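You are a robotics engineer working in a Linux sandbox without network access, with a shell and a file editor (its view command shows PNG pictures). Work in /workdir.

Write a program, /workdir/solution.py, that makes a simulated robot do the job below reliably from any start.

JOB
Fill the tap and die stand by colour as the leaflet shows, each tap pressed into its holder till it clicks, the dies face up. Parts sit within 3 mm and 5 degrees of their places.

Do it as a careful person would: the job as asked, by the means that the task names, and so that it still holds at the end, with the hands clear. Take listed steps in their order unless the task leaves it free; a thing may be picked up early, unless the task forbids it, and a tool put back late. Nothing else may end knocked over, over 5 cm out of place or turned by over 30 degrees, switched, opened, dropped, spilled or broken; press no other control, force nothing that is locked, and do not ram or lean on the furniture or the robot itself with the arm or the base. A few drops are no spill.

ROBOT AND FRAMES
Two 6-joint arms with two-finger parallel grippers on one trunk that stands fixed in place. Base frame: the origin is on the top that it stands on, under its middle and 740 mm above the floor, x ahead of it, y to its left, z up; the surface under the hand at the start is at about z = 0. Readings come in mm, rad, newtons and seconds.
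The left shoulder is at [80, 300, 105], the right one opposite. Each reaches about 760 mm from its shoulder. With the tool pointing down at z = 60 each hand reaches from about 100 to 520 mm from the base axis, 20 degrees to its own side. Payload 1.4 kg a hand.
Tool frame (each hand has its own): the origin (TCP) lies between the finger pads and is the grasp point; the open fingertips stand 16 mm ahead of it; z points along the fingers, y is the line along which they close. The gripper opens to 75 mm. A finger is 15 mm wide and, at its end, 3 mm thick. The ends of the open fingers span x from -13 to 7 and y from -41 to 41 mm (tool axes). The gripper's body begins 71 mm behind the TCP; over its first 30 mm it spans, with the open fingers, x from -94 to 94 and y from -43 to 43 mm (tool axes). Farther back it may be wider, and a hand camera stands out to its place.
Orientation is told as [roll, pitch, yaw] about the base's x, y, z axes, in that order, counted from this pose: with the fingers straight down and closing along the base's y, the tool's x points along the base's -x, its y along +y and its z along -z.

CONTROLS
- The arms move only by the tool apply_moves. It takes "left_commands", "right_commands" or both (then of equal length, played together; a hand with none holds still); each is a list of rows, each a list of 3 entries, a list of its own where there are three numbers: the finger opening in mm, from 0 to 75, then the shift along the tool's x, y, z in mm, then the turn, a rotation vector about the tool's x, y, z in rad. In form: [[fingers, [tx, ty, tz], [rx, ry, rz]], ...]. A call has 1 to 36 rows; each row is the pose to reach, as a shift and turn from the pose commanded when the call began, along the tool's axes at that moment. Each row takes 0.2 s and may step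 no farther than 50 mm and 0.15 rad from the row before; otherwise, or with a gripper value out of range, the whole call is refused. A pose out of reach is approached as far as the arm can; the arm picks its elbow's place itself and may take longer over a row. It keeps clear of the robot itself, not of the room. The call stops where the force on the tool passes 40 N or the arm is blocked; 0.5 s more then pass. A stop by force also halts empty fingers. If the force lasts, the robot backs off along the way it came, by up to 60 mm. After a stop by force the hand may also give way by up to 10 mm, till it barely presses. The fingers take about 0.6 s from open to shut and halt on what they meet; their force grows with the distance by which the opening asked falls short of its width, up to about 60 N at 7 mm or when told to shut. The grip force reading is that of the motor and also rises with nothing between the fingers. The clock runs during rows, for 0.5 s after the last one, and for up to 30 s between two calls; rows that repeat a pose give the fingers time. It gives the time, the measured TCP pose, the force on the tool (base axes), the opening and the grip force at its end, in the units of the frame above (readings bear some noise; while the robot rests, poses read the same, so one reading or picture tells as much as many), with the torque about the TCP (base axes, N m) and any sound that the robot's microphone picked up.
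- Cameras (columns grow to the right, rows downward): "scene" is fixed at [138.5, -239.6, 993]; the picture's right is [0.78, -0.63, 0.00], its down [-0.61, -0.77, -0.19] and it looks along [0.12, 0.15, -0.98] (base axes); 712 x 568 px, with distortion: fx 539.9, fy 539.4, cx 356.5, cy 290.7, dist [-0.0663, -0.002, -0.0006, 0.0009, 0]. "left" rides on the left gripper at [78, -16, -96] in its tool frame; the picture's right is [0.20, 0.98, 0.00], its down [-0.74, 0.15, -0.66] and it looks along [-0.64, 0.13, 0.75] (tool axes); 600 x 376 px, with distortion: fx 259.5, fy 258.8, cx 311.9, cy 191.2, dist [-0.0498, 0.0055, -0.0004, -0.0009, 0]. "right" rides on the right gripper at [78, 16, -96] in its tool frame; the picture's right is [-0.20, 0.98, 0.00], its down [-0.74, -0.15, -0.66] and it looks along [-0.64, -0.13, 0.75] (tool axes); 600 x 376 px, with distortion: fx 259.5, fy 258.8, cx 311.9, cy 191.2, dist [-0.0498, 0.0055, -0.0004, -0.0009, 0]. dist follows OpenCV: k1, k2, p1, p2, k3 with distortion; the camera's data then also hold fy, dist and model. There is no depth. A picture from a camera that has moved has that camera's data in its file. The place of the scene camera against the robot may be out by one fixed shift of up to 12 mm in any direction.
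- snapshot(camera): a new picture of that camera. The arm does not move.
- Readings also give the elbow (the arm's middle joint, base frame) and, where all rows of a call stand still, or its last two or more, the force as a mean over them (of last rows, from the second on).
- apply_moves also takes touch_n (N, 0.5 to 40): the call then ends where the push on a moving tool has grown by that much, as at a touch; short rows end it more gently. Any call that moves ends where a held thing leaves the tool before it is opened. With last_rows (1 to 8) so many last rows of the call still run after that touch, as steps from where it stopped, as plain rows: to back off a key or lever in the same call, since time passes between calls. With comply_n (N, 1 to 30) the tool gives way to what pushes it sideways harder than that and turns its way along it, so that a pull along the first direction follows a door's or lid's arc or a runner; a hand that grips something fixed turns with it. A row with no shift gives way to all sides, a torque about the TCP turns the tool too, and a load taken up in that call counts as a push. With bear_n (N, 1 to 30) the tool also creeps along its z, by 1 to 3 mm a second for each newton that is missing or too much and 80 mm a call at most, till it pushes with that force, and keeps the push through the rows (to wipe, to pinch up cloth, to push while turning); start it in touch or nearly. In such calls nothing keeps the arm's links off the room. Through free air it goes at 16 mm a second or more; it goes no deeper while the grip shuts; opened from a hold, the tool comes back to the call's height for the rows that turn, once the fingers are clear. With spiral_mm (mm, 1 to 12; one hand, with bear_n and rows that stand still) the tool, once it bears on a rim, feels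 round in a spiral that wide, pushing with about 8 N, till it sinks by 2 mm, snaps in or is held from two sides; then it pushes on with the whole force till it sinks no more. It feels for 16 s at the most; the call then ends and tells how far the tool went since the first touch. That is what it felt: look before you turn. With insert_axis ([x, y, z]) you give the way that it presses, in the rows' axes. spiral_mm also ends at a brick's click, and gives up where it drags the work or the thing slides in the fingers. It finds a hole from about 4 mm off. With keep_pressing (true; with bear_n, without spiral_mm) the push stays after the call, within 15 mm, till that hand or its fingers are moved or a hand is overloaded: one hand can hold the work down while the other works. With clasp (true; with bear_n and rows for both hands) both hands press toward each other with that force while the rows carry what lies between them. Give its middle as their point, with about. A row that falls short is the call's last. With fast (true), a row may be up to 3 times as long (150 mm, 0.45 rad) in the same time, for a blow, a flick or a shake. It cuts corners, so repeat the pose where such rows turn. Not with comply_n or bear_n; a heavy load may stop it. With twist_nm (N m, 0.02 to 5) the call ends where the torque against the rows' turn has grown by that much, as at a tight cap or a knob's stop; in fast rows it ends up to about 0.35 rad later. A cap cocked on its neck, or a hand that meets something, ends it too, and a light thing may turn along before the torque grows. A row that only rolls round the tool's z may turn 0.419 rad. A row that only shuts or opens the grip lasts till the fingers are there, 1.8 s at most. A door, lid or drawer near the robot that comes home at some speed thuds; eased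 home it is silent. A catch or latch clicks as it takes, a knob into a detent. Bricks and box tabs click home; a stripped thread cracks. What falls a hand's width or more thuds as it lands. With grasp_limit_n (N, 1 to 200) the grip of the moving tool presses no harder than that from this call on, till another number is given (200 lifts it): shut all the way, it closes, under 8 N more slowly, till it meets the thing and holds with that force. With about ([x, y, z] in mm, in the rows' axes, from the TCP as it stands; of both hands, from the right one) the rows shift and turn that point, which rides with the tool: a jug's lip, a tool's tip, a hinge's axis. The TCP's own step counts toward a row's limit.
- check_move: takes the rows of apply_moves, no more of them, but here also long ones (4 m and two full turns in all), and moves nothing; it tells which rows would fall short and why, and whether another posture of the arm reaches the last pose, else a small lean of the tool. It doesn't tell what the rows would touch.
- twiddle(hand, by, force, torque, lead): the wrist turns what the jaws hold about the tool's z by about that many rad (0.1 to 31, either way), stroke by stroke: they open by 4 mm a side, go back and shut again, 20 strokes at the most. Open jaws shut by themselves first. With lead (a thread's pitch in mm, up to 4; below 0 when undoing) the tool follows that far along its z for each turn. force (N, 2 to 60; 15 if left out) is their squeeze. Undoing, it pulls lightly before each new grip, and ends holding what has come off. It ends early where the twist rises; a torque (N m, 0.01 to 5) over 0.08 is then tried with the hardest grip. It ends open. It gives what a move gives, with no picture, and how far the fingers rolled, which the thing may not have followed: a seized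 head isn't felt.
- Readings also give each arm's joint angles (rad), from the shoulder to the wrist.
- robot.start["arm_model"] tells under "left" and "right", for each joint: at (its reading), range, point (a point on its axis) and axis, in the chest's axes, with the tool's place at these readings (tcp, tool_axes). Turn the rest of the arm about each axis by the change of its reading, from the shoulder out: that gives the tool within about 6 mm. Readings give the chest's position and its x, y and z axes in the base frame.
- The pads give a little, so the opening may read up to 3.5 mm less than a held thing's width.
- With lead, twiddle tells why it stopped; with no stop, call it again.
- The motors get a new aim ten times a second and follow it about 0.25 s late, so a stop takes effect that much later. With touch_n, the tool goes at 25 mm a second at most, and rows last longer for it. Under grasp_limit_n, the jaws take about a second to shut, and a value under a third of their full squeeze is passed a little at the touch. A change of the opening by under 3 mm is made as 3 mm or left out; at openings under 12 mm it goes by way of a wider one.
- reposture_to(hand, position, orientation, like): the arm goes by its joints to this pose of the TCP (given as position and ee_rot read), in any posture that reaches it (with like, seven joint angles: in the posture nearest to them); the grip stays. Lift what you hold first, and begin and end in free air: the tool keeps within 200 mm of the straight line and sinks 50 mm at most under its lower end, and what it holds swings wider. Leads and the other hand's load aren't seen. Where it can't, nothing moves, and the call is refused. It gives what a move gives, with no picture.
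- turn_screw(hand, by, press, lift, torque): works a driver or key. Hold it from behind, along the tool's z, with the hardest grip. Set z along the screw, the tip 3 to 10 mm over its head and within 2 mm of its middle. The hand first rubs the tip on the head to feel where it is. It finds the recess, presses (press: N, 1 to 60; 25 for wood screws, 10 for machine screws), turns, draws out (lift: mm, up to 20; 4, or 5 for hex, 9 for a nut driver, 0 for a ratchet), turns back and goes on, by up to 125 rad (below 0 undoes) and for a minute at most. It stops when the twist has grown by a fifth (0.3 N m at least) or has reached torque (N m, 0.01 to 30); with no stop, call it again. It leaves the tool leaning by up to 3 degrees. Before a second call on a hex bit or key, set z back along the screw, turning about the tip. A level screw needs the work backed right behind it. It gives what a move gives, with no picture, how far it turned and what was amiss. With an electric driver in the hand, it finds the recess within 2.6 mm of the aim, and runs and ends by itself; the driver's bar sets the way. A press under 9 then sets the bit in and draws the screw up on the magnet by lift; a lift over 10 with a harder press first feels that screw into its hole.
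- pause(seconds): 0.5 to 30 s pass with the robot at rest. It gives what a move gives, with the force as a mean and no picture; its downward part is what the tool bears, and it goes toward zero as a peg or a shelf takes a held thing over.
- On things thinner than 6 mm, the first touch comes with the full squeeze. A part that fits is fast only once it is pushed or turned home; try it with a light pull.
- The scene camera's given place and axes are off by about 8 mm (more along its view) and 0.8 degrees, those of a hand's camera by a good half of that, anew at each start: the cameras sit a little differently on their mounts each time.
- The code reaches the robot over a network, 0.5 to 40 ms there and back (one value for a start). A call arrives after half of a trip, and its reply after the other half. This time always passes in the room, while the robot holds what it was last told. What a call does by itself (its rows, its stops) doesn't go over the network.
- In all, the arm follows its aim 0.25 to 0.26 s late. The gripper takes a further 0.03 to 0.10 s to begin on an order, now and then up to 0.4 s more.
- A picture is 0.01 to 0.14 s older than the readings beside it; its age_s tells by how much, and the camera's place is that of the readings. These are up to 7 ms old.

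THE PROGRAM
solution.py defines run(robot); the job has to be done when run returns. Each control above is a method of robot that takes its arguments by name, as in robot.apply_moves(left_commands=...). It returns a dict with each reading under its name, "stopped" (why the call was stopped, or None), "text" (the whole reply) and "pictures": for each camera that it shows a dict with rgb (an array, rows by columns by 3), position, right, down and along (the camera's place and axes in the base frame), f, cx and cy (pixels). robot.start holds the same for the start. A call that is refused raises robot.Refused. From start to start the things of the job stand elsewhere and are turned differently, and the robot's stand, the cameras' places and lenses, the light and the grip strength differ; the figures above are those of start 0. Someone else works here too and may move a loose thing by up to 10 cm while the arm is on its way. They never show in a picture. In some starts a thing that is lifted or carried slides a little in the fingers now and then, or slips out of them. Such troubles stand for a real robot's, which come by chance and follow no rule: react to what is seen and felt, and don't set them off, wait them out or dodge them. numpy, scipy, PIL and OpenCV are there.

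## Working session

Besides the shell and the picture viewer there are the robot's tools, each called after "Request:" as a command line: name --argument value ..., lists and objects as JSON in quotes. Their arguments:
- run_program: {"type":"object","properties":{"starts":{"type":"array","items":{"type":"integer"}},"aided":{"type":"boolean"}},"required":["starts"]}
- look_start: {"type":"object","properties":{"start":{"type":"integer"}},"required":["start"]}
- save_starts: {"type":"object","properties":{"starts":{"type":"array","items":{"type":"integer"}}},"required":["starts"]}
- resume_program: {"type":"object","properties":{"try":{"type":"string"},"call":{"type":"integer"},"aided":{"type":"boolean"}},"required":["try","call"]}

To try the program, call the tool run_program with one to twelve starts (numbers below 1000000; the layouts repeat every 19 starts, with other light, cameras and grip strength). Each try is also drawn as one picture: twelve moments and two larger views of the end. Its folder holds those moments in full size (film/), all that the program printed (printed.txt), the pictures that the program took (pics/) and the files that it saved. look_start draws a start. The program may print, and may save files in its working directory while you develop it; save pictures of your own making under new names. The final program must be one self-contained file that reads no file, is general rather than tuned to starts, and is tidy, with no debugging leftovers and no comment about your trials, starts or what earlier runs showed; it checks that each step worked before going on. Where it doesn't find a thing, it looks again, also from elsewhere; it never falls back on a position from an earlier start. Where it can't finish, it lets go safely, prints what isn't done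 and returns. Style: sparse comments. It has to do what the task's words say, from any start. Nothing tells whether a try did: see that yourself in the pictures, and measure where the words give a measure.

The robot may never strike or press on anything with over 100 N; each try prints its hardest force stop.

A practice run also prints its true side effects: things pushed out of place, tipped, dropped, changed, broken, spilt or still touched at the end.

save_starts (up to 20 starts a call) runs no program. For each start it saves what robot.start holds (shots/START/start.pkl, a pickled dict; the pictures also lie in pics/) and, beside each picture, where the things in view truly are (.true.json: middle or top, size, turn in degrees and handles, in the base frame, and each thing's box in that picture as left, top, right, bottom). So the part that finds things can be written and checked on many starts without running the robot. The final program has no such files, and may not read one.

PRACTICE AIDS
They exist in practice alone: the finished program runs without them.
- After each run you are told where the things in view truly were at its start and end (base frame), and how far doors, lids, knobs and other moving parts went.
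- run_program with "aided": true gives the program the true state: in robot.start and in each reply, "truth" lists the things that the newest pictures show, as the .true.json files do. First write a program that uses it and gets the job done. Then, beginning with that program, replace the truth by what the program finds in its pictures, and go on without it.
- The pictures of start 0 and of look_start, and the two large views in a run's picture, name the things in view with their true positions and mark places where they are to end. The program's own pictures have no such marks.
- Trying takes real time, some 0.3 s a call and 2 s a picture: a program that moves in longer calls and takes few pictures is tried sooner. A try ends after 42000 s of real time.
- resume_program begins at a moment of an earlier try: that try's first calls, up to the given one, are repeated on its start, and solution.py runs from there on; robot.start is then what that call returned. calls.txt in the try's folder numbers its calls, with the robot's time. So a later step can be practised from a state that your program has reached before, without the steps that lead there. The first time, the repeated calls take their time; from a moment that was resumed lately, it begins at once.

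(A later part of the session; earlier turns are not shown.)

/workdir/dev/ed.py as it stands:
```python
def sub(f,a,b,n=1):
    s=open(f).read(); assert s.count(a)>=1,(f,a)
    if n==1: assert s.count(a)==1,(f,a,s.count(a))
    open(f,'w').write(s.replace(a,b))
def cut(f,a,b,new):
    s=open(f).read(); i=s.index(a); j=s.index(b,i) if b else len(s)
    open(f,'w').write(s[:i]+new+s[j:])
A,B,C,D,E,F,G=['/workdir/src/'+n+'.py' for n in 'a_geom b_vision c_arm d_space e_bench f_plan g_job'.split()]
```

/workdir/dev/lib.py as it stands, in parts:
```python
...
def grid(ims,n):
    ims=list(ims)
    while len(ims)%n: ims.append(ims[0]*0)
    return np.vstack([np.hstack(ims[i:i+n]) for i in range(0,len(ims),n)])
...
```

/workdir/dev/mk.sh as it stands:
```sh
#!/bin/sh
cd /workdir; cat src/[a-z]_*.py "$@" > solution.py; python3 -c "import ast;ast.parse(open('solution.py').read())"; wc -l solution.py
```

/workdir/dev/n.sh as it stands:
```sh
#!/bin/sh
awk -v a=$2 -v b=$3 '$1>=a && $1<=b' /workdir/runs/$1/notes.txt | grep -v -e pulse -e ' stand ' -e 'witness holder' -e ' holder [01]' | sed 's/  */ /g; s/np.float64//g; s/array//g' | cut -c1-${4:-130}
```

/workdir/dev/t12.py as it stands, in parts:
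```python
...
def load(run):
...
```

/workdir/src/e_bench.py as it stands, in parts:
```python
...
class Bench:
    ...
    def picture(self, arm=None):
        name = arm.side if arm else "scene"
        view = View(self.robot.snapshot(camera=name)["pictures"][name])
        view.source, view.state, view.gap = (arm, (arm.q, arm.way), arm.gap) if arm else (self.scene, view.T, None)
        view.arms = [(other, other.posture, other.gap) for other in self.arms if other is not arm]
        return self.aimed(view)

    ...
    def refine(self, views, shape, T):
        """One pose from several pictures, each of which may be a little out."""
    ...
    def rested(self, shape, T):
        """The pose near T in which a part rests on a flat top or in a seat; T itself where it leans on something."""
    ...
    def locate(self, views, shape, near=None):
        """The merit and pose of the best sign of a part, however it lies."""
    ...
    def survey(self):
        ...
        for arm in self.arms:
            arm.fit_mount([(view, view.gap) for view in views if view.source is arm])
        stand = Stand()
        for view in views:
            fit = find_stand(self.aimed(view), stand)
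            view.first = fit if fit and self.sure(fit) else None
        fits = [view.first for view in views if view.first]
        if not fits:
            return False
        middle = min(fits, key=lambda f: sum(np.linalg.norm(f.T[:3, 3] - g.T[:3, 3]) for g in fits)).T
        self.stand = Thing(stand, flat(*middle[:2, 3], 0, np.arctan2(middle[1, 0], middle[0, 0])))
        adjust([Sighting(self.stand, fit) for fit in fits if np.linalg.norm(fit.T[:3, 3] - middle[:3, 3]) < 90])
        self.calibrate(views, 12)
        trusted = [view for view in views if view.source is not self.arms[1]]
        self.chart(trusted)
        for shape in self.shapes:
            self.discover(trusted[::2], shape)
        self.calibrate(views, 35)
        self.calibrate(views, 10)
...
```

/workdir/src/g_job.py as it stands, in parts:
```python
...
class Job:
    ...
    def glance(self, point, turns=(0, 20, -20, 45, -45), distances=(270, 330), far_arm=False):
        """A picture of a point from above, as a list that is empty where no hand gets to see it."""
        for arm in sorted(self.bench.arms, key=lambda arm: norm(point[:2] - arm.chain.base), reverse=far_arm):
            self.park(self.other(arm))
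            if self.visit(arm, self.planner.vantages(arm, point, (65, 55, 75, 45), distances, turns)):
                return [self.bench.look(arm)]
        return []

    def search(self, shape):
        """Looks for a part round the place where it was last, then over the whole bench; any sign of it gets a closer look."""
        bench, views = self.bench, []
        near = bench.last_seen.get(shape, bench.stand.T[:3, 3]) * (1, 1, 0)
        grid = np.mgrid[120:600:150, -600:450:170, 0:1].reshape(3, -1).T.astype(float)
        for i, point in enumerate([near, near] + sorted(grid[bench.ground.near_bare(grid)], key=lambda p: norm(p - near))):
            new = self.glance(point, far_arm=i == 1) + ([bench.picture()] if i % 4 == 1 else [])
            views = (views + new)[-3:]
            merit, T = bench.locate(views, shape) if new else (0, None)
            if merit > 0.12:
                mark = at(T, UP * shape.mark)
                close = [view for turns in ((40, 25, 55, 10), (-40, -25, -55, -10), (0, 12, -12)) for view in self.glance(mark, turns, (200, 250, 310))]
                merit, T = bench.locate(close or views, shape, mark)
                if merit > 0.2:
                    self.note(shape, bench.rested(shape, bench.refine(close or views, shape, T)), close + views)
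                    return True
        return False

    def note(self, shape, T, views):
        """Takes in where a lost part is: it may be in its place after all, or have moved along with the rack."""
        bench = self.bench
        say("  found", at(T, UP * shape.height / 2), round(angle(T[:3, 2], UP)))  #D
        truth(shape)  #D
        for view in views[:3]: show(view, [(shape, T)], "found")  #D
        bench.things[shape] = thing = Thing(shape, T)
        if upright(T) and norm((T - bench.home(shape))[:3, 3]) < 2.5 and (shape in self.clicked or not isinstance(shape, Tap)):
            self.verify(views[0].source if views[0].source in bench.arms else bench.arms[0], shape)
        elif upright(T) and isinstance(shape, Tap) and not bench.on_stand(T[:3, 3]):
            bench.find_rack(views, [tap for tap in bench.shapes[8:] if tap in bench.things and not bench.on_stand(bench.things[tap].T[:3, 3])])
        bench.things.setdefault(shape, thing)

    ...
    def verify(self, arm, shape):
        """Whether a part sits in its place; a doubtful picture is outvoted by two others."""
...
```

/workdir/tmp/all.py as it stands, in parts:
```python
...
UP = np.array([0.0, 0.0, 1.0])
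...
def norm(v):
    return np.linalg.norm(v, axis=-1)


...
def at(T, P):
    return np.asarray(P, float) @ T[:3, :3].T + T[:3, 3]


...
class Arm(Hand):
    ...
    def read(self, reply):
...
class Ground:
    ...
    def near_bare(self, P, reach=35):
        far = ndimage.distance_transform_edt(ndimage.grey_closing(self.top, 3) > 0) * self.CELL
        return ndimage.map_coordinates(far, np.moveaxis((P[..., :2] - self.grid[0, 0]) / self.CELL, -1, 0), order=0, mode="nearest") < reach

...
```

```bash
cd /workdir && export OMP_NUM_THREADS=1 OPENBLAS_NUM_THREADS=1 && cat > tmp/x.py <<'EOF'
exec(open('/workdir/dev/lib.py').read())
for run in ('019_start258','020_start258'):
    log=pickle.load(open(f'/workdir/runs/{run}/log.pkl','rb'))
    print([(i,t['centre']) for i,(n,k,r) in enumerate(log) for t in r.get('truth') or [] if t['name']=='red ringed tap'][-6:])
    print([(i,r.get('heard')) for i,(n,k,r) in enumerate(log) if r.get('heard')])
EOF
python3 tmp/x.py; cat runs/020_start258/printed.txt | tail -5
```

```text
[(72, [75.0, 194.0, 6.0]), (73, [75.0, 194.0, 6.0]), (74, [75.0, 194.0, 6.0]), (75, [75.0, 194.0, 6.0]), (76, [75.0, 194.0, 6.0]), (77, [75.0, 194.0, 6.0])]
[]
[(49, [75.0, 194.0, 6.0]), (50, [75.0, 194.0, 6.0]), (118, [75.0, 194.0, 6.0]), (119, [75.0, 194.0, 6.0]), (208, [75.0, 194.0, 6.0]), (209, [75.0, 194.0, 6.0])]
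[(154, 'snap'), (193, 'snap')]
Not done: red tap, blue tap
real time 926
```

```bash
cd /workdir && export OMP_NUM_THREADS=1 OPENBLAS_NUM_THREADS=1 && cat > tmp/x.py <<'EOF'
exec(open('/workdir/dev/ed.py').read())
cut(G,"        grid = np.mgrid[120:600:150","        return False\n\n    def note",'''        grid = np.mgrid[90:600:160, -600:450:170, 0:1].reshape(3, -1).T.astype(float)
        points = sorted(grid[bench.ground.near_bare(grid)], key=lambda p: norm(p - near))
        for i, (point, far_arm) in enumerate([(near, False), (near, True)] + [(p, far) for far in (False, True) for p in points]):
            new = self.glance(point, far_arm=far_arm) + ([bench.picture()] if i % 4 == 1 else [])
            views = (views + new)[-3:]
            merit, T = bench.locate(views, shape) if new else (0, None)
            if merit > 0.12 and all(norm(T[:2, 3] - p) > 15 for p in false[:-1]):
                mark = at(T, UP * shape.mark)
                close = [view for turns in ((40, 25, 55, 10), (-40, -25, -55, -10), (0, 12, -12)) for view in self.glance(mark, turns, (200, 250, 310))]
                false.append(T[:2, 3])
                merit, T = bench.locate(close, shape, mark) if close else (0, None)
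                if merit > 0.2:
                    self.note(shape, bench.rested(shape, bench.refine(close, shape, T)), close + views)
                    return True
''')
sub(G,"all(norm(T[:2, 3] - p) > 15 for p in false[:-1])","sum(norm(T[:2, 3] - p) < 15 for p in checked) < 2")
sub(G,"false.append(","checked.append(")
sub(G,"        bench, views = self.bench, []\n        near","        bench, views, checked = self.bench, [], []\n        near")
sub(G,"self.verify(views[0].source if views[0].source in bench.arms else bench.arms[0], shape)","self.verify(views[0].source, shape)")
sub(G,'''        for arm in sorted(self.bench.arms, key=lambda arm: norm(point[:2] - arm.chain.base), reverse=far_arm):
''','''        for arm in sorted(self.bench.arms, key=lambda arm: norm(point[:2] - arm.chain.base))[far_arm:]:
''')
EOF
python3 tmp/x.py; sh dev/mk.sh dev/rec.py dev/e10.py; cat dev/e10.py; cat dev/sum.py
```

```text
2175 solution.py


_run = run
def run(robot):
    global REC
    REC = Recorder(robot)
    try: _run(REC)
    except Exception: say(traceback.format_exc()); print(traceback.format_exc()[-400:])
    finish()
import sys,glob,re,pickle,collections
for d in sorted(glob.glob(f'/workdir/runs/{sys.argv[1]}_*')):
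    try: L=open(d+'/notes.txt').read().split('\n')
    except Exception: print(d,'no notes'); continue
    print('==',d.split('/')[-1],open(d+'/printed.txt').read().strip().replace('\n',' | ')[-300:])
    out=[];cur=None
    for l in L:
        m=re.match(r'\s*(\d+) (\w+ (die|holder|tap)) (left|right) \((.*?)\) (\S+) (\[.*\])',l)
        if m: cur=dict(n=m[1],name=m[2],arm=m[4][0],g=m[5].replace('yaw ','').replace(' tilt ','/'),cost=m[6],miss=0,low=0,ev=[],f=''); out.append(cur); continue
        if cur is None: continue
        if ' miss [' in l: cur['miss']+=1
        if 'lower -5' in l: cur['low']+=1
        if ' press ' in l: cur['f']=l.split()[2]+('c' if 'True' in l else '!')
        if 'SNAG' in l or 'SLID' in l or 'found' in l or 'REMARK' in l and 'snap' not in l: cur['ev'].append(' '.join(l.split())[:int(sys.argv[2]) if len(sys.argv)>2 else 70])
        if 'seated?' in l and (float(l.split()[4])<0.6 or float(l.split()[7])>1.8): cur['ev'].append('S'+'/'.join(l.split()[i] for i in(4,7,8)))
    print('; '.join(f"{c['n']} {c['name'][0]}{c['name'].split()[1][0]} {c['arm']}{c['g']} c{c['cost']} m{c['miss']} l{c['low']} {c['f']} {' '.join(c['ev'])}" for c in out)[:2500])
```

Request:
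run_program --starts '[286,288,289,290]' --aided true

```text
start 286: the program ran to its end; ended at 657 s after 477 calls; force stops 0; side effects: none; picture: runs/021_start286/film.png
truly, at the start (base frame, mm): yellow tap holder middle [257.0, -346.0, 23.0], turned -69.0 degrees; yellow banded die middle [472.0, 208.0, 6.0], turned 40.0 degrees; red tap holder middle [416.0, -304.0, 23.0], turned 95.0 degrees; red banded die middle [298.0, 153.0, 7.0], turned -95.0 degrees; green tap holder middle [148.0, -312.0, 23.0], turned 107.0 degrees; green banded die middle [403.0, 138.0, 9.0], turned -86.0 degrees; blue tap holder middle [331.0, -356.0, 23.0], turned 104.0 degrees; blue banded die middle [31.0, 103.0, 11.0], turned 172.0 degrees; yellow ringed tap middle [310.0, 60.0, 49.0], turned -94.0 degrees; red ringed tap middle [180.0, 69.0, 54.0], turned -94.0 degrees; green ringed tap middle [374.0, 56.0, 61.0], turned -94.0 degrees; blue ringed tap middle [245.0, 64.0, 64.0], turned -94.0 degrees; knurled nut middle [307.0, 388.0, 86.0], turned -90.0 degrees; scrap tray middle [307.0, 261.0, 15.0], turned -90.0 degrees; chaser middle [331.0, 409.0, 45.0], turned -45.0 degrees; pipe guide middle [307.0, 433.0, 77.0], turned -90.0 degrees
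truly, at the end (base frame, mm): yellow tap holder middle [357.0, -50.0, 29.0], turned -5.0 degrees; yellow banded die middle [297.0, -50.0, 27.0], turned -19.0 degrees; red tap holder middle [357.0, -115.0, 29.0], turned 80.0 degrees; red banded die middle [297.0, -115.0, 29.0], turned -76.0 degrees; green tap holder middle [357.0, -182.0, 29.0], turned 107.0 degrees; green banded die middle [297.0, -182.0, 31.0], turned 176.0 degrees; blue tap holder middle [357.0, -253.0, 29.0], turned 136.0 degrees; blue banded die middle [297.0, -254.0, 33.0], turned -123.0 degrees; yellow ringed tap middle [357.0, -50.0, 72.0], turned -135.0 degrees; red ringed tap middle [357.0, -115.0, 77.0], turned -146.0 degrees; green ringed tap middle [357.0, -182.0, 84.0], turned -121.0 degrees; blue ringed tap middle [357.0, -253.0, 87.0], turned -145.0 degrees; knurled nut middle [307.0, 388.0, 86.0], turned -90.0 degrees; pipe guide middle [307.0, 433.0, 77.0], turned -90.0 degrees; die head cover middle [307.0, 433.0, 71.0], turned -90.0 degrees; scrap tray middle [307.0, 261.0, 15.0], turned -90.0 degrees
All dies, holders and taps are in place.
real time 797

start 288: the program ran to its end; ended at 616 s after 493 calls; force stops 0; side effects: none; picture: runs/021_start288/film.png
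truly, at the start (base frame, mm): yellow tap holder middle [211.0, -413.0, 23.0], turned -51.0 degrees; yellow banded die middle [512.0, 96.0, 6.0], turned -19.0 degrees; red tap holder middle [483.0, -348.0, 23.0], turned 45.0 degrees; red banded die middle [242.0, 71.0, 7.0], turned 180.0 degrees; green tap holder middle [202.0, -289.0, 23.0], turned 158.0 degrees; green banded die middle [366.0, 77.0, 9.0], turned 39.0 degrees; blue tap holder middle [349.0, -415.0, 23.0], turned -140.0 degrees; blue banded die middle [212.0, 182.0, 11.0], turned -172.0 degrees; yellow ringed tap middle [402.0, 6.0, 49.0], turned -90.0 degrees; red ringed tap middle [272.0, 6.0, 54.0], turned -90.0 degrees; blue ringed tap middle [337.0, 6.0, 64.0], turned -90.0 degrees; knurled nut middle [357.0, 338.0, 86.0], turned -90.0 degrees; chaser middle [381.0, 359.0, 45.0], turned -45.0 degrees; pipe guide middle [357.0, 383.0, 77.0], turned -90.0 degrees; die head cover middle [357.0, 383.0, 71.0], turned -90.0 degrees; chaser middle [381.0, 407.0, 45.0], turned 45.0 degrees
truly, at the end (base frame, mm): yellow tap holder middle [407.0, -100.0, 29.0], turned -127.0 degrees; yellow banded die middle [347.0, -100.0, 27.0], turned -15.0 degrees; red tap holder middle [407.0, -165.0, 29.0], turned 5.0 degrees; red banded die middle [347.0, -165.0, 29.0], turned 129.0 degrees; green tap holder middle [407.0, -231.0, 29.0], turned 153.0 degrees; green banded die middle [347.0, -232.0, 31.0], turned 62.0 degrees; blue tap holder middle [407.0, -304.0, 29.0], turned -167.0 degrees; blue banded die middle [347.0, -304.0, 33.0], turned 76.0 degrees; yellow ringed tap middle [407.0, -100.0, 72.0], turned -91.0 degrees; red ringed tap middle [407.0, -165.0, 77.0], turned -150.0 degrees; green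 ringed tap middle [407.0, -231.0, 84.0], turned -113.0 degrees; blue ringed tap middle [407.0, -304.0, 87.0], turned -139.0 degrees; knurled nut middle [357.0, 338.0, 86.0], turned -90.0 degrees; pipe guide middle [357.0, 383.0, 77.0], turned -90.0 degrees; die head cover middle [357.0, 383.0, 71.0], turned -90.0 degrees; knurled nut middle [357.0, 428.0, 86.0], turned -90.0 degrees
All dies, holders and taps are in place.
real time 757

start 289: the program ran to its end; ended at 660 s after 487 calls; force stops 0; side effects: none; picture: runs/021_start289/film.png
truly, at the start (base frame, mm): yellow tap holder middle [348.0, -346.0, 23.0], turned 85.0 degrees; yellow banded die middle [475.0, 206.0, 6.0], turned -50.0 degrees; red tap holder middle [584.0, -370.0, 23.0], turned 114.0 degrees; red banded die middle [252.0, 82.0, 7.0], turned -82.0 degrees; green tap holder middle [192.0, -276.0, 23.0], turned -133.0 degrees; green banded die middle [419.0, 140.0, 9.0], turned -90.0 degrees; blue tap holder middle [275.0, -386.0, 23.0], turned -150.0 degrees; blue banded die middle [175.0, -10.0, 11.0], turned -58.0 degrees; yellow ringed tap middle [448.0, 65.0, 49.0], turned -94.0 degrees; red ringed tap middle [318.0, 74.0, 54.0], turned -94.0 degrees; green ringed tap middle [513.0, 61.0, 61.0], turned -94.0 degrees; blue ringed tap middle [383.0, 70.0, 64.0], turned -94.0 degrees; knurled nut middle [357.0, 388.0, 86.0], turned -90.0 degrees; scrap tray middle [357.0, 261.0, 15.0], turned -90.0 degrees; chaser middle [333.0, 409.0, 45.0], turned -135.0 degrees; pipe guide middle [357.0, 433.0, 77.0], turned -90.0 degrees
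truly, at the end (base frame, mm): yellow tap holder middle [407.0, -50.0, 29.0], turned 95.0 degrees; yellow banded die middle [347.0, -50.0, 27.0], turned -111.0 degrees; red tap holder middle [407.0, -115.0, 29.0], turned 151.0 degrees; red banded die middle [347.0, -115.0, 29.0], turned 163.0 degrees; green tap holder middle [407.0, -182.0, 29.0], turned -136.0 degrees; green banded die middle [347.0, -182.0, 31.0], turned -47.0 degrees; blue tap holder middle [407.0, -254.0, 29.0], turned -82.0 degrees; blue banded die middle [347.0, -254.0, 33.0], turned -72.0 degrees; yellow ringed tap middle [407.0, -50.0, 72.0], turned -108.0 degrees; red ringed tap middle [407.0, -115.0, 77.0], turned -132.0 degrees; green ringed tap middle [407.0, -182.0, 84.0], turned -101.0 degrees; blue ringed tap middle [407.0, -254.0, 87.0], turned -141.0 degrees; knurled nut middle [357.0, 388.0, 86.0], turned -90.0 degrees; pipe guide middle [357.0, 433.0, 77.0], turned -90.0 degrees; die head cover middle [357.0, 433.0, 71.0], turned -90.0 degrees; scrap tray middle [357.0, 261.0, 15.0], turned -90.0 degrees
All dies, holders and taps are in place.
real time 784

start 290: the program ran to its end; ended at 648 s after 487 calls; force stops 0; side effects: none; picture: runs/021_start290/film.png
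truly, at the start (base frame, mm): yellow tap holder middle [261.0, -342.0, 23.0], turned -32.0 degrees; yellow banded die middle [344.0, 129.0, 6.0], turned 179.0 degrees; red tap holder middle [534.0, -350.0, 23.0], turned -96.0 degrees; red banded die middle [242.0, 164.0, 7.0], turned -47.0 degrees; green tap holder middle [204.0, -206.0, 23.0], turned -134.0 degrees; green banded die middle [443.0, 147.0, 9.0], turned -93.0 degrees; blue tap holder middle [449.0, -358.0, 23.0], turned 75.0 degrees; blue banded die middle [126.0, 177.0, 11.0], turned -51.0 degrees; yellow ringed tap middle [400.0, 66.0, 49.0], turned -91.0 degrees; red ringed tap middle [270.0, 68.0, 54.0], turned -91.0 degrees; green ringed tap middle [465.0, 65.0, 61.0], turned -91.0 degrees; blue ringed tap middle [335.0, 67.0, 64.0], turned -91.0 degrees; knurled nut middle [357.0, 388.0, 86.0], turned -90.0 degrees; scrap tray middle [357.0, 261.0, 15.0], turned -90.0 degrees; chaser middle [333.0, 409.0, 45.0], turned -135.0 degrees; pipe guide middle [357.0, 433.0, 77.0], turned -90.0 degrees
truly, at the end (base frame, mm): yellow tap holder middle [407.0, -50.0, 29.0], turned -18.0 degrees; yellow banded die middle [347.0, -50.0, 27.0], turned 143.0 degrees; red tap holder middle [407.0, -115.0, 29.0], turned -37.0 degrees; red banded die middle [347.0, -115.0, 29.0], turned -100.0 degrees; green tap holder middle [407.0, -182.0, 29.0], turned -173.0 degrees; green banded die middle [346.0, -182.0, 31.0], turned -147.0 degrees; blue tap holder middle [407.0, -254.0, 29.0], turned 91.0 degrees; blue banded die middle [347.0, -254.0, 33.0], turned -79.0 degrees; yellow ringed tap middle [407.0, -50.0, 72.0], turned -88.0 degrees; red ringed tap middle [407.0, -115.0, 77.0], turned -135.0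 degrees; green ringed tap middle [407.0, -182.0, 84.0], turned -114.0 degrees; blue ringed tap middle [407.0, -254.0, 87.0], turned -137.0 degrees; knurled nut middle [357.0, 388.0, 86.0], turned -90.0 degrees; chaser middle [333.0, 409.0, 45.0], turned -135.0 degrees; die head cover middle [357.0, 433.0, 71.0], turned -90.0 degrees; scrap tray middle [357.0, 261.0, 15.0], turned -90.0 degrees
All dies, holders and taps are in place.
real time 809
```

```bash
cd /workdir && python3 dev/sum.py 021
```

```text
== 021_start286 All dies, holders and taps are in place. | real time 797
42 yd l95/0 c9.8 m3 l1  ; 71 rd l-79/20 c6.5 m2 l1  ; 92 gd l-13/32 c8.8 m0 l0  103 REMARK stopped in row 7 (left hand): the held thing left the tool; 103 SNAG the arm was stopped 111 found [483.8 151.7 9. ] 0; 111 gd l-7/32 c8.7 m0 l0  ; 129 gd r66/0 c2.6 m3 l1  ; 158 bd l-156/44 c15.6 m0 l0  169 SNAG no clear way 173 SLID 0.89 33 [ 9.2 -0. 1. ] [ 14.2 68.1 -12.7]; 180 bd r61/0 c2.2 m2 l1  ; 201 yh r-25/10 c2.7 m3 l1  ; 231 rh r-25/0 c3.2 m3 l1  ; 261 gh r-39/-10 c8.5 m3 l1  ; 287 bh r-24/10 c2.6 m2 l1  ; 311 yt r78/20 c3.6 m3 l1 18.8c ; 353 rt r82/10 c2.7 m3 l1 23.2c ; 392 gt r47/20 c3.5 m3 l1 18.8c S0.54/1.0/0.1; 435 bt r62/20 c2.7 m3 l1 14.4c 
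== 021_start288 All dies, holders and taps are in place. | real time 757
42 yd l-47/20 c6.9 m4 l1  ; 81 rd r78/10 c3.7 m3 l1  ; 113 gd r29/10 c9.4 m3 l1  ; 149 bd l-77/0 c8.8 m0 l0  ; 167 bd r98/0 c2.6 m2 l1  ; 187 yh r35/0 c4.9 m3 l1  S0.58/1.0/0.4; 217 rh r-5/10 c3.4 m4 l1  228 SLID 0.95 54 [-10.4 0.1 1.1] [ -9.9 -330.6 1.2] 228 SNAG the part has turned in the fingers; 251 gh r-29/0 c2.6 m4 l1  ; 283 bh r27/0 c2.4 m2 l1  ; 308 yt r31/20 c3.5 m4 l1 10c ; 352 rt r81/10 c3.0 m4 l1 18.8c ; 392 gt r38/27 c5.7 m3 l1 27.6c ; 442 bt r50/20 c2.7 m4 l1 23.2c 
== 021_start289 All dies, holders and taps are in place. | real time 784
42 yd l-73/10 c5.2 m0 l0  45 SNAG the part is not where it was 53 found [510.8 281. 5.5] 0; 53 yd l9/20 c5.9 m2 l1  ; 75 rd r148/0 c5.8 m3 l1  ; 103 gd l-109/27 c11.2 m0 l0  ; 121 gd r53/0 c2.7 m3 l1  ; 150 bd r70/0 c2.3 m3 l1  ; 173 yh r25/10 c2.6 m3 l1  ; 205 rh r3/20 c6.8 m3 l1  ; 232 gh r-25/0 c3.2 m3 l1  ; 263 bh r-59/40 c8.1 m0 l0  ; 285 bh r69/10 c1.8 m4 l1  ; 317 yt l-32/20 c5.5 m2 l1 18.8c S0.6/2.5/0.6; 355 rt r68/20 c3.3 m3 l1 18.8c ; 394 bt r49/27 c5.5 m3 l1 27.6c ; 438 gt r27/36 c13.2 m3 l1 18.8c 
== 021_start290 All dies, holders and taps are in place. | real time 809
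42 rd l-2/20 c6.4 m3 l1  ; 68 gd l-11/32 c8.8 m0 l0  ; 87 gd r55/0 c2.7 m3 l1  ; 115 bd l-74/-20 c10.2 m0 l0  ; 134 bd r71/0 c2.3 m4 l1  ; 160 yd l-56/36 c13.8 m0 l0  ; 178 yd r61/10 c3.7 m2 l1  ; 202 yh r21/10 c2.3 m4 l1  ; 236 rh r-20/20 c4.5 m3 l1  ; 263 gh r9/0 c2.7 m3 l1  ; 299 bh r-10/10 c2.4 m3 l1  ; 331 yt r34/20 c4.7 m2 l1 14.4c ; 364 rt r72/20 c3.1 m3 l1 18.8c ; 401 gt r41/32 c9.0 m3 l1 18.8c ; 445 bt r52/20 c3.1 m2 l1 23.2c 
```

Request:
run_program --starts '[292,293,294,299]' --aided true

```text
start 292: the program ran to its end; ended at 932 s after 748 calls; force stops 0; side effects: none; picture: runs/022_start292/film.png
truly, at the start (base frame, mm): yellow tap holder middle [323.0, -386.0, 23.0], turned -74.0 degrees; yellow banded die middle [341.0, 188.0, 6.0], turned -76.0 degrees; red tap holder middle [399.0, -154.0, 23.0], turned 154.0 degrees; red banded die middle [267.0, 127.0, 7.0], turned 98.0 degrees; green banded die middle [447.0, 117.0, 9.0], turned -125.0 degrees; blue tap holder middle [372.0, -238.0, 23.0], turned -161.0 degrees; blue banded die middle [8.0, 100.0, 11.0], turned 53.0 degrees; yellow ringed tap middle [302.0, 56.0, 49.0], turned -90.0 degrees; red ringed tap middle [172.0, 56.0, 54.0], turned -90.0 degrees; green ringed tap middle [367.0, 56.0, 61.0], turned -90.0 degrees; blue ringed tap middle [237.0, 56.0, 64.0], turned -90.0 degrees; knurled nut middle [257.0, 388.0, 86.0], turned -90.0 degrees; scrap tray middle [257.0, 261.0, 15.0], turned -90.0 degrees; die head leaflet middle [566.0, 378.0, 133.0], turned -90.0 degrees; tap set leaflet middle [566.0, -183.0, 133.0], turned -89.0 degrees; die head cover middle [257.0, 433.0, 71.0], turned -90.0 degrees
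truly, at the end (base frame, mm): yellow tap holder middle [307.0, -50.0, 29.0], turned 42.0 degrees; yellow banded die middle [247.0, -50.0, 27.0], turned -129.0 degrees; red tap holder middle [307.0, -115.0, 29.0], turned 155.0 degrees; red banded die middle [247.0, -115.0, 29.0], turned 70.0 degrees; green tap holder middle [307.0, -182.0, 29.0], turned 77.0 degrees; green banded die middle [248.0, -182.0, 31.0], turned -68.0 degrees; blue tap holder middle [307.0, -254.0, 29.0], turned -151.0 degrees; blue banded die middle [247.0, -254.0, 33.0], turned -106.0 degrees; yellow ringed tap middle [307.0, -50.0, 72.0], turned -125.0 degrees; red ringed tap middle [307.0, -115.0, 77.0], turned -147.0 degrees; green ringed tap middle [307.0, -182.0, 84.0], turned -115.0 degrees; blue ringed tap middle [307.0, -254.0, 87.0], turned -143.0 degrees; knurled nut middle [257.0, 388.0, 86.0], turned -90.0 degrees; pipe guide middle [257.0, 433.0, 77.0], turned -90.0 degrees; die head cover middle [257.0, 433.0, 71.0], turned -90.0 degrees; chaser middle [233.0, 409.0, 45.0], turned -135.0 degrees
All dies, holders and taps are in place.
real time 1226

start 293: the program ran to its end; ended at 672 s after 485 calls; force stops 0; side effects: none; picture: runs/022_start293/film.png
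truly, at the start (base frame, mm): yellow tap holder middle [227.0, -341.0, 23.0], turned -78.0 degrees; yellow banded die middle [409.0, 270.0, 6.0], turned 149.0 degrees; red tap holder middle [427.0, -324.0, 23.0], turned 177.0 degrees; red banded die middle [244.0, 126.0, 7.0], turned -97.0 degrees; green tap holder middle [212.0, -118.0, 23.0], turned -126.0 degrees; green banded die middle [462.0, 146.0, 9.0], turned -98.0 degrees; blue tap holder middle [346.0, -385.0, 23.0], turned -79.0 degrees; blue banded die middle [112.0, 103.0, 11.0], turned 137.0 degrees; yellow ringed tap middle [340.0, 54.0, 49.0], turned -89.0 degrees; red ringed tap middle [210.0, 52.0, 54.0], turned -89.0 degrees; green ringed tap middle [405.0, 55.0, 61.0], turned -89.0 degrees; blue ringed tap middle [275.0, 53.0, 64.0], turned -89.0 degrees; knurled nut middle [307.0, 388.0, 86.0], turned -90.0 degrees; scrap tray middle [307.0, 261.0, 15.0], turned -90.0 degrees; chaser middle [331.0, 409.0, 45.0], turned -45.0 degrees; pipe guide middle [307.0, 433.0, 77.0], turned -90.0 degrees
truly, at the end (base frame, mm): yellow tap holder middle [357.0, -50.0, 29.0], turned -72.0 degrees; yellow banded die middle [297.0, -50.0, 27.0], turned 133.0 degrees; red tap holder middle [357.0, -115.0, 29.0], turned 141.0 degrees; red banded die middle [297.0, -115.0, 29.0], turned -174.0 degrees; green tap holder middle [357.0, -182.0, 29.0], turned -153.0 degrees; green banded die middle [297.0, -182.0, 31.0], turned 156.0 degrees; blue tap holder middle [357.0, -254.0, 29.0], turned -138.0 degrees; blue banded die middle [297.0, -254.0, 33.0], turned -153.0 degrees; yellow ringed tap middle [357.0, -50.0, 72.0], turned -77.0 degrees; red ringed tap middle [357.0, -115.0, 77.0], turned -138.0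 degrees; green ringed tap middle [357.0, -182.0, 84.0], turned -112.0 degrees; blue ringed tap middle [357.0, -254.0, 87.0], turned -139.0 degrees; knurled nut middle [307.0, 388.0, 86.0], turned -90.0 degrees; pipe guide middle [307.0, 433.0, 77.0], turned -90.0 degrees; die head cover middle [307.0, 433.0, 71.0], turned -90.0 degrees; chaser middle [331.0, 409.0, 45.0], turned -45.0 degrees
All dies, holders and taps are in place.
real time 822

start 294: the program ran to its end; ended at 681 s after 506 calls; force stops 0; side effects: none; picture: runs/022_start294/film.png
truly, at the start (base frame, mm): yellow tap holder middle [331.0, -399.0, 23.0], turned 94.0 degrees; yellow banded die middle [495.0, 239.0, 6.0], turned -157.0 degrees; red tap holder middle [484.0, -196.0, 23.0], turned -39.0 degrees; red banded die middle [388.0, 130.0, 7.0], turned 88.0 degrees; green tap holder middle [226.0, -376.0, 23.0], turned 49.0 degrees; green banded die middle [457.0, 151.0, 9.0], turned -87.0 degrees; blue tap holder middle [493.0, -388.0, 23.0], turned -32.0 degrees; blue banded die middle [211.0, 180.0, 11.0], turned 167.0 degrees; yellow ringed tap middle [370.0, 62.0, 49.0], turned -87.0 degrees; red ringed tap middle [240.0, 55.0, 54.0], turned -87.0 degrees; green ringed tap middle [435.0, 66.0, 61.0], turned -87.0 degrees; blue ringed tap middle [305.0, 58.0, 64.0], turned -87.0 degrees; knurled nut middle [357.0, 388.0, 86.0], turned -90.0 degrees; scrap tray middle [357.0, 261.0, 15.0], turned -90.0 degrees; chaser middle [381.0, 409.0, 45.0], turned -45.0 degrees; chaser middle [333.0, 409.0, 45.0], turned -135.0 degrees
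truly, at the end (base frame, mm): yellow tap holder middle [406.0, -50.0, 29.0], turned 117.0 degrees; yellow banded die middle [347.0, -50.0, 27.0], turned 150.0 degrees; red tap holder middle [407.0, -115.0, 29.0], turned -97.0 degrees; red banded die middle [347.0, -115.0, 29.0], turned 25.0 degrees; green tap holder middle [407.0, -182.0, 29.0], turned -2.0 degrees; green banded die middle [347.0, -182.0, 31.0], turned -150.0 degrees; blue tap holder middle [407.0, -254.0, 29.0], turned 71.0 degrees; blue banded die middle [347.0, -254.0, 33.0], turned 29.0 degrees; yellow ringed tap middle [406.0, -50.0, 72.0], turned -87.0 degrees; red ringed tap middle [407.0, -115.0, 77.0], turned -131.0 degrees; green ringed tap middle [407.0, -182.0, 84.0], turned -112.0 degrees; blue ringed tap middle [407.0, -254.0, 87.0], turned -137.0 degrees; knurled nut middle [357.0, 388.0, 86.0], turned -90.0 degrees; pipe guide middle [357.0, 433.0, 77.0], turned -90.0 degrees; die head cover middle [357.0, 433.0, 71.0], turned -90.0 degrees; chaser middle [381.0, 409.0, 45.0], turned -45.0 degrees
All dies, holders and taps are in place.
real time 850

start 299: the program ran to its end; ended at 597 s after 452 calls; force stops 0; side effects: none; picture: runs/022_start299/film.png
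truly, at the start (base frame, mm): yellow tap holder middle [428.0, -390.0, 23.0], turned -25.0 degrees; yellow banded die middle [496.0, 104.0, 6.0], turned -132.0 degrees; red tap holder middle [513.0, -453.0, 23.0], turned -42.0 degrees; red banded die middle [230.0, 89.0, 7.0], turned -36.0 degrees; green tap holder middle [238.0, -251.0, 23.0], turned -147.0 degrees; green banded die middle [430.0, 82.0, 9.0], turned -103.0 degrees; blue tap holder middle [265.0, -404.0, 23.0], turned 118.0 degrees; blue banded die middle [108.0, 27.0, 11.0], turned -20.0 degrees; yellow ringed tap middle [437.0, 9.0, 49.0], turned -89.0 degrees; red ringed tap middle [307.0, 7.0, 54.0], turned -89.0 degrees; green ringed tap middle [502.0, 9.0, 61.0], turned -89.0 degrees; blue ringed tap middle [372.0, 8.0, 64.0], turned -89.0 degrees; knurled nut middle [357.0, 338.0, 86.0], turned -90.0 degrees; pipe guide middle [357.0, 383.0, 77.0], turned -90.0 degrees; die head cover middle [357.0, 383.0, 71.0], turned -90.0 degrees; chaser middle [381.0, 407.0, 45.0], turned 45.0 degrees
truly, at the end (base frame, mm): yellow tap holder middle [407.0, -100.0, 29.0], turned 43.0 degrees; yellow banded die middle [347.0, -100.0, 27.0], turned 162.0 degrees; red tap holder middle [406.0, -165.0, 29.0], turned -2.0 degrees; red banded die middle [347.0, -165.0, 29.0], turned -77.0 degrees; green tap holder middle [407.0, -232.0, 29.0], turned -176.0 degrees; green banded die middle [347.0, -232.0, 31.0], turned -148.0 degrees; blue tap holder middle [407.0, -304.0, 29.0], turned 110.0 degrees; blue banded die middle [347.0, -304.0, 33.0], turned -32.0 degrees; yellow ringed tap middle [407.0, -100.0, 72.0], turned -87.0 degrees; red ringed tap middle [406.0, -165.0, 77.0], turned -96.0 degrees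; green ringed tap middle [407.0, -232.0, 84.0], turned -113.0 degrees; blue ringed tap middle [407.0, -304.0, 87.0], turned -135.0 degrees; die head cover middle [357.0, 383.0, 71.0], turned -90.0 degrees; scrap tray middle [357.0, 211.0, 15.0], turned -90.0 degrees; draining block middle [405.0, 9.0, 14.0], turned -89.0 degrees; die head leaflet middle [666.0, 328.0, 133.0], turned -90.0 degrees
All dies, holders and taps are in place.
real time 750
```

```bash
cd /workdir && python3 dev/sum.py 022; grep -c . runs/022_start292/notes.txt
```

```text
== 022_start292 All dies, holders and taps are in place. | real time 1226
42 yd l1/10 c4.4 m2 l1  ; 65 rd l-36/20 c10.5 m3 l1  ; 90 gd r11/27 c11.8 m2 l1  ; 112 bd l145/-20 c14.8 m0 l0  113 SNAG no clear way; 113 bd l-82/40 c17.5 m0 l0  123 SNAG no clear way 124 SNAG no clear way 125 SNAG no clear way 126 SNAG no clear way 127 SNAG no clear way; 136 bd r31/32 c11.1 m0 l0  ; 161 bd r52/0 c2.4 m3 l1  ; 185 yh r-79/36 c10.1 m0 l0  ; 202 yh r25/10 c3.1 m50 l19  329 SNAG the part does not go in 429 SNAG the part does not go in 476 SLID 0.73 38 [-3.6 0. -0.2] [ -0. -121.5 -0. ] 476 SNAG the part has turned in the fingers; 485 yh r41/0 c2.2 m2 l1  ; 512 rh r47/10 c3.1 m2 l1  ; 540 gh r31/0 c3.4 m3 l1  ; 569 bh r0/0 c1.7 m3 l1  ; 596 yt r80/20 c3.6 m3 l1 14.4c ; 634 rt r97/20 c3.6 m3 l1 23.2c ; 672 gt r49/20 c3.2 m3 l1 18.8c ; 711 bt r64/20 c2.8 m2 l1 18.8c 
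== 022_start293 All dies, holders and taps are in place. | real time 822
42 yd l-39/10 c5.3 m3 l1  ; 72 rd l16/10 c7.8 m3 l1  ; 98 gd l-8/27 c9.0 m0 l0  ; 115 gd r70/10 c3.0 m3 l1  ; 141 bd l-149/27 c14.1 m0 l0  155 REMARK stopped in row 5 (left hand): the held thing left the tool; 155 SNAG the arm was stopped 162 found [97.3 92.3 11. ] 0; 162 bd l-151/27 c11.1 m0 l0  ; 180 bd r68/10 c2.9 m2 l1  ; 208 yh r35/10 c2.4 m3 l1  ; 237 rh r-2/10 c3.5 m3 l1  249 SLID 0.75 39 [-4. -0. 0.5] [ -0.3 -124.7 -0. ] 249 SNAG the part has turned in the fingers; 264 gh r3/0 c3.8 m3 l1  ; 291 bh r32/-10 c7.5 m3 l1  ; 318 yt r28/20 c3.5 m4 l1 14.4c ; 363 rt r80/10 c2.7 m3 l1 23.2c ; 402 gt r47/27 c5.6 m3 l1 23.2c ; 441 bt r59/20 c2.7 m3 l1 18.8c 
== 022_start294 All dies, holders and taps are in place. | real time 850
42 yd l2/10 c4.8 m3 l1  ; 73 rd r95/20 c10.1 m3 l1  ; 102 gd l-10/20 c9.0 m0 l0  ; 123 gd r59/0 c2.7 m3 l1  ; 155 bd l-25/10 c7.5 m0 l0  ; 174 bd r54/0 c2.3 m3 l1  ; 200 yh r-59/44 c11.5 m0 l0  202 SNAG the part is not where it was 208 found [ 278.7 -372.8 23. ] 0; 208 yh r17/10 c4.2 m3 l1  ; 238 rh r11/10 c4.1 m2 l1  ; 266 gh r19/0 c5.7 m4 l1  ; 297 bh r-62/40 c9.4 m0 l0  ; 315 bh r60/10 c1.7 m3 l1  ; 344 yt r35/20 c4.1 m3 l1 14.4c ; 383 rt r73/20 c3.1 m4 l1 27.6c ; 430 gt r42/27 c5.9 m2 l1 18.8c ; 466 bt r54/20 c2.8 m2 l1 23.2c 
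== 022_start299 All dies, holders and taps are in place. | real time 750
42 yd l10/20 c6.6 m3 l1  ; 77 rd r67/10 c3.6 m3 l1  ; 103 gd r82/20 c8.6 m3 l1  ; 136 bd r-36/-10 c12.2 m2 l1  ; 155 yh r-38/10 c2.5 m4 l1  S0.53/0.8/0.5; 191 rh r-67/44 c11.5 m0 l0  ; 208 rh r57/0 c2.9 m2 l1  ; 235 gh r-8/0 c2.3 m4 l1  ; 269 bh r6/0 c2.1 m3 l1  ; 298 yt r27/20 c3.7 m2 l1 14.4c ; 328 rt r28/20 c3.0 m2 l1 23.2c ; 365 gt r35/32 c8.9 m3 l1 18.8c ; 407 bt r45/20 c2.8 m3 l1 27.6c 
834
```

```bash
cd /workdir && awk '$1>=202 && $1<=262' runs/022_start292/notes.txt | grep -v pulse | sed 's/  */ /g' | cut -c1-120 | head -60; sh dev/n.sh 022_start292 485 512; cat dev/t21.py
```

```text
 202 TRUE yellow tap holder [400.0, -49.0, 23.0] tilt 0 [0.0, 46.0]
 202 yellow holder right (yaw 25 tilt 10) 3.1 [298.8 -50.5 6. ]
 204 spot 0.88 83 [-0.3 -0.1 1.2]
 206 spot 0.91 83 [-0.1 0. 0.6]
 206 at grasp [ 0.6 0.8 -16.6]
 211 spot 0.77 69 [ 0.4 -0.3 0.9]
 211 at grasp [0.1 0.3 0.7]
 212 gap 37.2 50.2
 213 in hand 0.79 37 [-0.1 -0.1 0.4] [-2.6 -3.9 0.5]
 216 in hand 0.32 16 [-0. 0.6 -0.1] [ 1.3 -7.5 -0.3]
 216 stand 1.0 69 [-0.7 1.2 0.3]
 216 ERR [ 9.9 0.7 -1.7] rim [298.1 -49.3 26.3]
 216 miss [-2.2 -2.6 0. ] -2.94 tilt 0.6
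 219 in hand 0.35 17 [0. 0.7 0.1] [-2.9 -5.5 0.4]
 219 stand 0.97 65 [-0.6 0.7 0.1]
 219 ERR [ 9.3 0.7 -0.7] rim [298.2 -49.8 26.1]
 219 miss [2.6 2.1 0. ] -0.12 tilt 1.3
 225 in hand 0.36 17 [-0.1 0.4 0.2] [-1.7 -6.7 0.2]
 225 stand 0.94 68 [ 0.1 -0.2 0.2]
 225 ERR [ 8.7 1.4 -1.6] rim [299. -50.6 26.2]
 225 miss [ 0.6 -0.3 0. ] 0.09 tilt 0.7
 226 lower -5 [-0.9 -0.2 -0.8]
 227 lower -9 [-1.2 -0.1 -1. ]
 228 lower -12 [-1. -0.2 -1.2]
 229 nudge [-1.3 -0.5 -1.1]
 232 in hand 0.29 14 [-0. 0.7 0. ] [-1. -7.8 0.1]
 232 stand 0.96 65 [ 0.6 -0.5 0.6]
 232 ERR [ 7.8 2.2 -0.9] rim [299.5 -51. 26.6]
 232 miss [3. 4.1 0. ] -1.92 tilt 2.7
 239 in hand 0.31 15 [-0.1 0.5 0.2] [-1.9 -5.1 0.3]
 239 stand 0.98 71 [-0. 0.1 0.4]
 239 ERR [ 8. 1.5 -1.7] rim [298.9 -50.4 26.4]
 239 miss [-0.4 -0.1 0. ] 0.21 tilt 0.3
 240 lower -5 [-0. -0.2 -1.2]
 241 lower -9 [ 0. -0.2 -1.4]
 242 lower -12 [ 0.1 -0.3 -1.5]
 243 nudge [-0.5 -0.3 -1.6]
 246 in hand 0.37 18 [ 0.1 0.9 -0.2] [-1.7 -4.8 0.2]
 246 stand 0.95 62 [ 0.6 -0.4 0.9]
 246 ERR [ 8.3 2.1 -1.7] rim [299.5 -50.8 26.9]
 246 miss [1.7 2.5 0. ] 0.7 tilt 1.7
 249 in hand 0.36 18 [ 0.3 0.7 -0.4] [-0.7 -1.1 -0. ]
 249 stand 0.96 68 [0.2 0. 0.2]
 249 ERR [ 8.8 1.6 -1.5] rim [299. -50.4 26.2]
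 249 miss [-0.4 0.3 0. ] 0.25 tilt 1.1
 250 lower -5 [-0.9 -1.4 -0.5]
 251 lower -9 [-1.2 -1.7 -1.5]
 252 lower -12 [-1.2 -1.7 -1.6]
 253 nudge [-1.6 -1.4 -1.5]
 256 in hand 0.34 16 [ 0.2 0.9 -0.2] [-5.2 -5. 0.8]
 256 stand 0.98 65 [ 0.7 -0.4 0.8]
 256 ERR [ 7.4 2.5 -1.7] rim [299.6 -50.9 26.8]
 256 miss [3.6 3.9 0. ] -0.38 tilt 2.3
 258 in hand 0.32 16 [0.1 0.7 0.1] [-1.9 -2.6 0.2]
 258 stand 0.93 67 [-0.1 0.7 0.6]
 258 ERR [ 8.5 1.3 -1.7] rim [298.8 -49.7 26.6]
 258 miss [-0.8 1.5 0. ] -0.65 tilt 0.4
 262 in hand 0.34 16 [0.1 0.8 0.1] [-4. -3.8 0.6]
 262 stand 0.93 67 [ 0.7 -0.4 -0. ]
 262 ERR [ 8.4 2. -1.6] rim [299.7 -50.8 26. ]
 485 TRUE yellow tap holder [112.0, -108.0, 23.0] tilt 0 [0.0, 46.0]
 485 yellow holder right (yaw 41 tilt 0) 2.2 [298.9 -50.4 6. ]
 487 spot 0.9 82 [-0.1 -0.1 0.5]
 489 spot 0.83 76 [-0. -0.2 0.2]
 489 at grasp [ 0.9 1.1 -12.6]
 491 spot 0.76 72 [ 0. -0.1 0.1]
 491 at grasp [ 0.7 0.7 -0.3]
 492 gap 37.2 49.7
 493 in hand 0.55 30 [-0.3 -0.3 0. ] [ 3.7 -9.1 0. ]
 496 in hand 0.51 28 [-0.1 -0. -0. ] [ 0.8 -2.5 0. ]
 496 ERR [ 8. 1.4 -1.3] rim [298.8 -51.3 25.5]
 496 miss [1.4 3.7 0. ] -10.28 tilt 0.3
 503 in hand 0.56 31 [-0.1 -0. -0.1] [ 1. -1.8 0. ]
 503 ERR [ 7.6 1.3 -1.7] rim [299.5 -51.2 25.9]
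 503 miss [ 0.4 -0.1 0. ] 1.71 tilt 0.4
 504 lower -5 [-0.6 -0.2 -5. ]
 505 lower -9 [-0.7 -0.6 -9.7]
 506 sink 12 [ 0.3 0.4 -17.7] [2.8, 3.2, -2.0] False
 507 sink 19 [ 0.7 0.5 -18.2] [2.7, 3.5, 0.3] False
 508 sink 24 [ 0.1 0.6 -19.4] [2.7, 1.4, 6.5] False
 511 TRUE yellow tap holder [307.0, -50.0, 29.0] tilt 0 [6.0, 52.0]
 512 red holder right (yaw 47 tilt 10) 3.1 [ 298.6 -115.4 6. ]
exec(open('/workdir/dev/lib.py').read())
run=sys.argv[1]; calls=[int(a) for a in sys.argv[2:]]
log=pickle.load(open(f'/workdir/runs/{run}/log.pkl','rb')); shown=pickle.load(open(f'/workdir/runs/{run}/shown.pkl','rb'))
S={s.name:s for s in [k(c) for k in (Die,Holder,Tap) for c in range(4)]+[Stand()]}
ims=[];raw=[]
for n,tag,T,items in shown:
    if n in calls:
        pic=list(log[n][2]['pictures'].values())[0]
        v=View(pic); v.T=T
        its=[(S[a],b) for a,b in items]
        ims.append(overlay(v,its,its[0][1][:3,3]+UP*12,w=90,h=110,s=5))
        v.rgb=np.asarray(pic['rgb'],np.float32)
        raw.append(overlay(v,[],its[0][1][:3,3]+UP*12,w=90,h=110,s=5))
save('a.png',grid(ims+raw,len(ims)))
```

```bash
cd /workdir && export OMP_NUM_THREADS=1 OPENBLAS_NUM_THREADS=1 && python3 dev/t21.py 022_start292 213 239 496 && python3 -c "
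import cv2; a=cv2.imread('tmp/a.png'); cv2.imwrite('tmp/a.png',cv2.resize(a,None,fx=0.75,fy=0.75,interpolation=cv2.INTER_AREA))"
```

```text
(no output)
```

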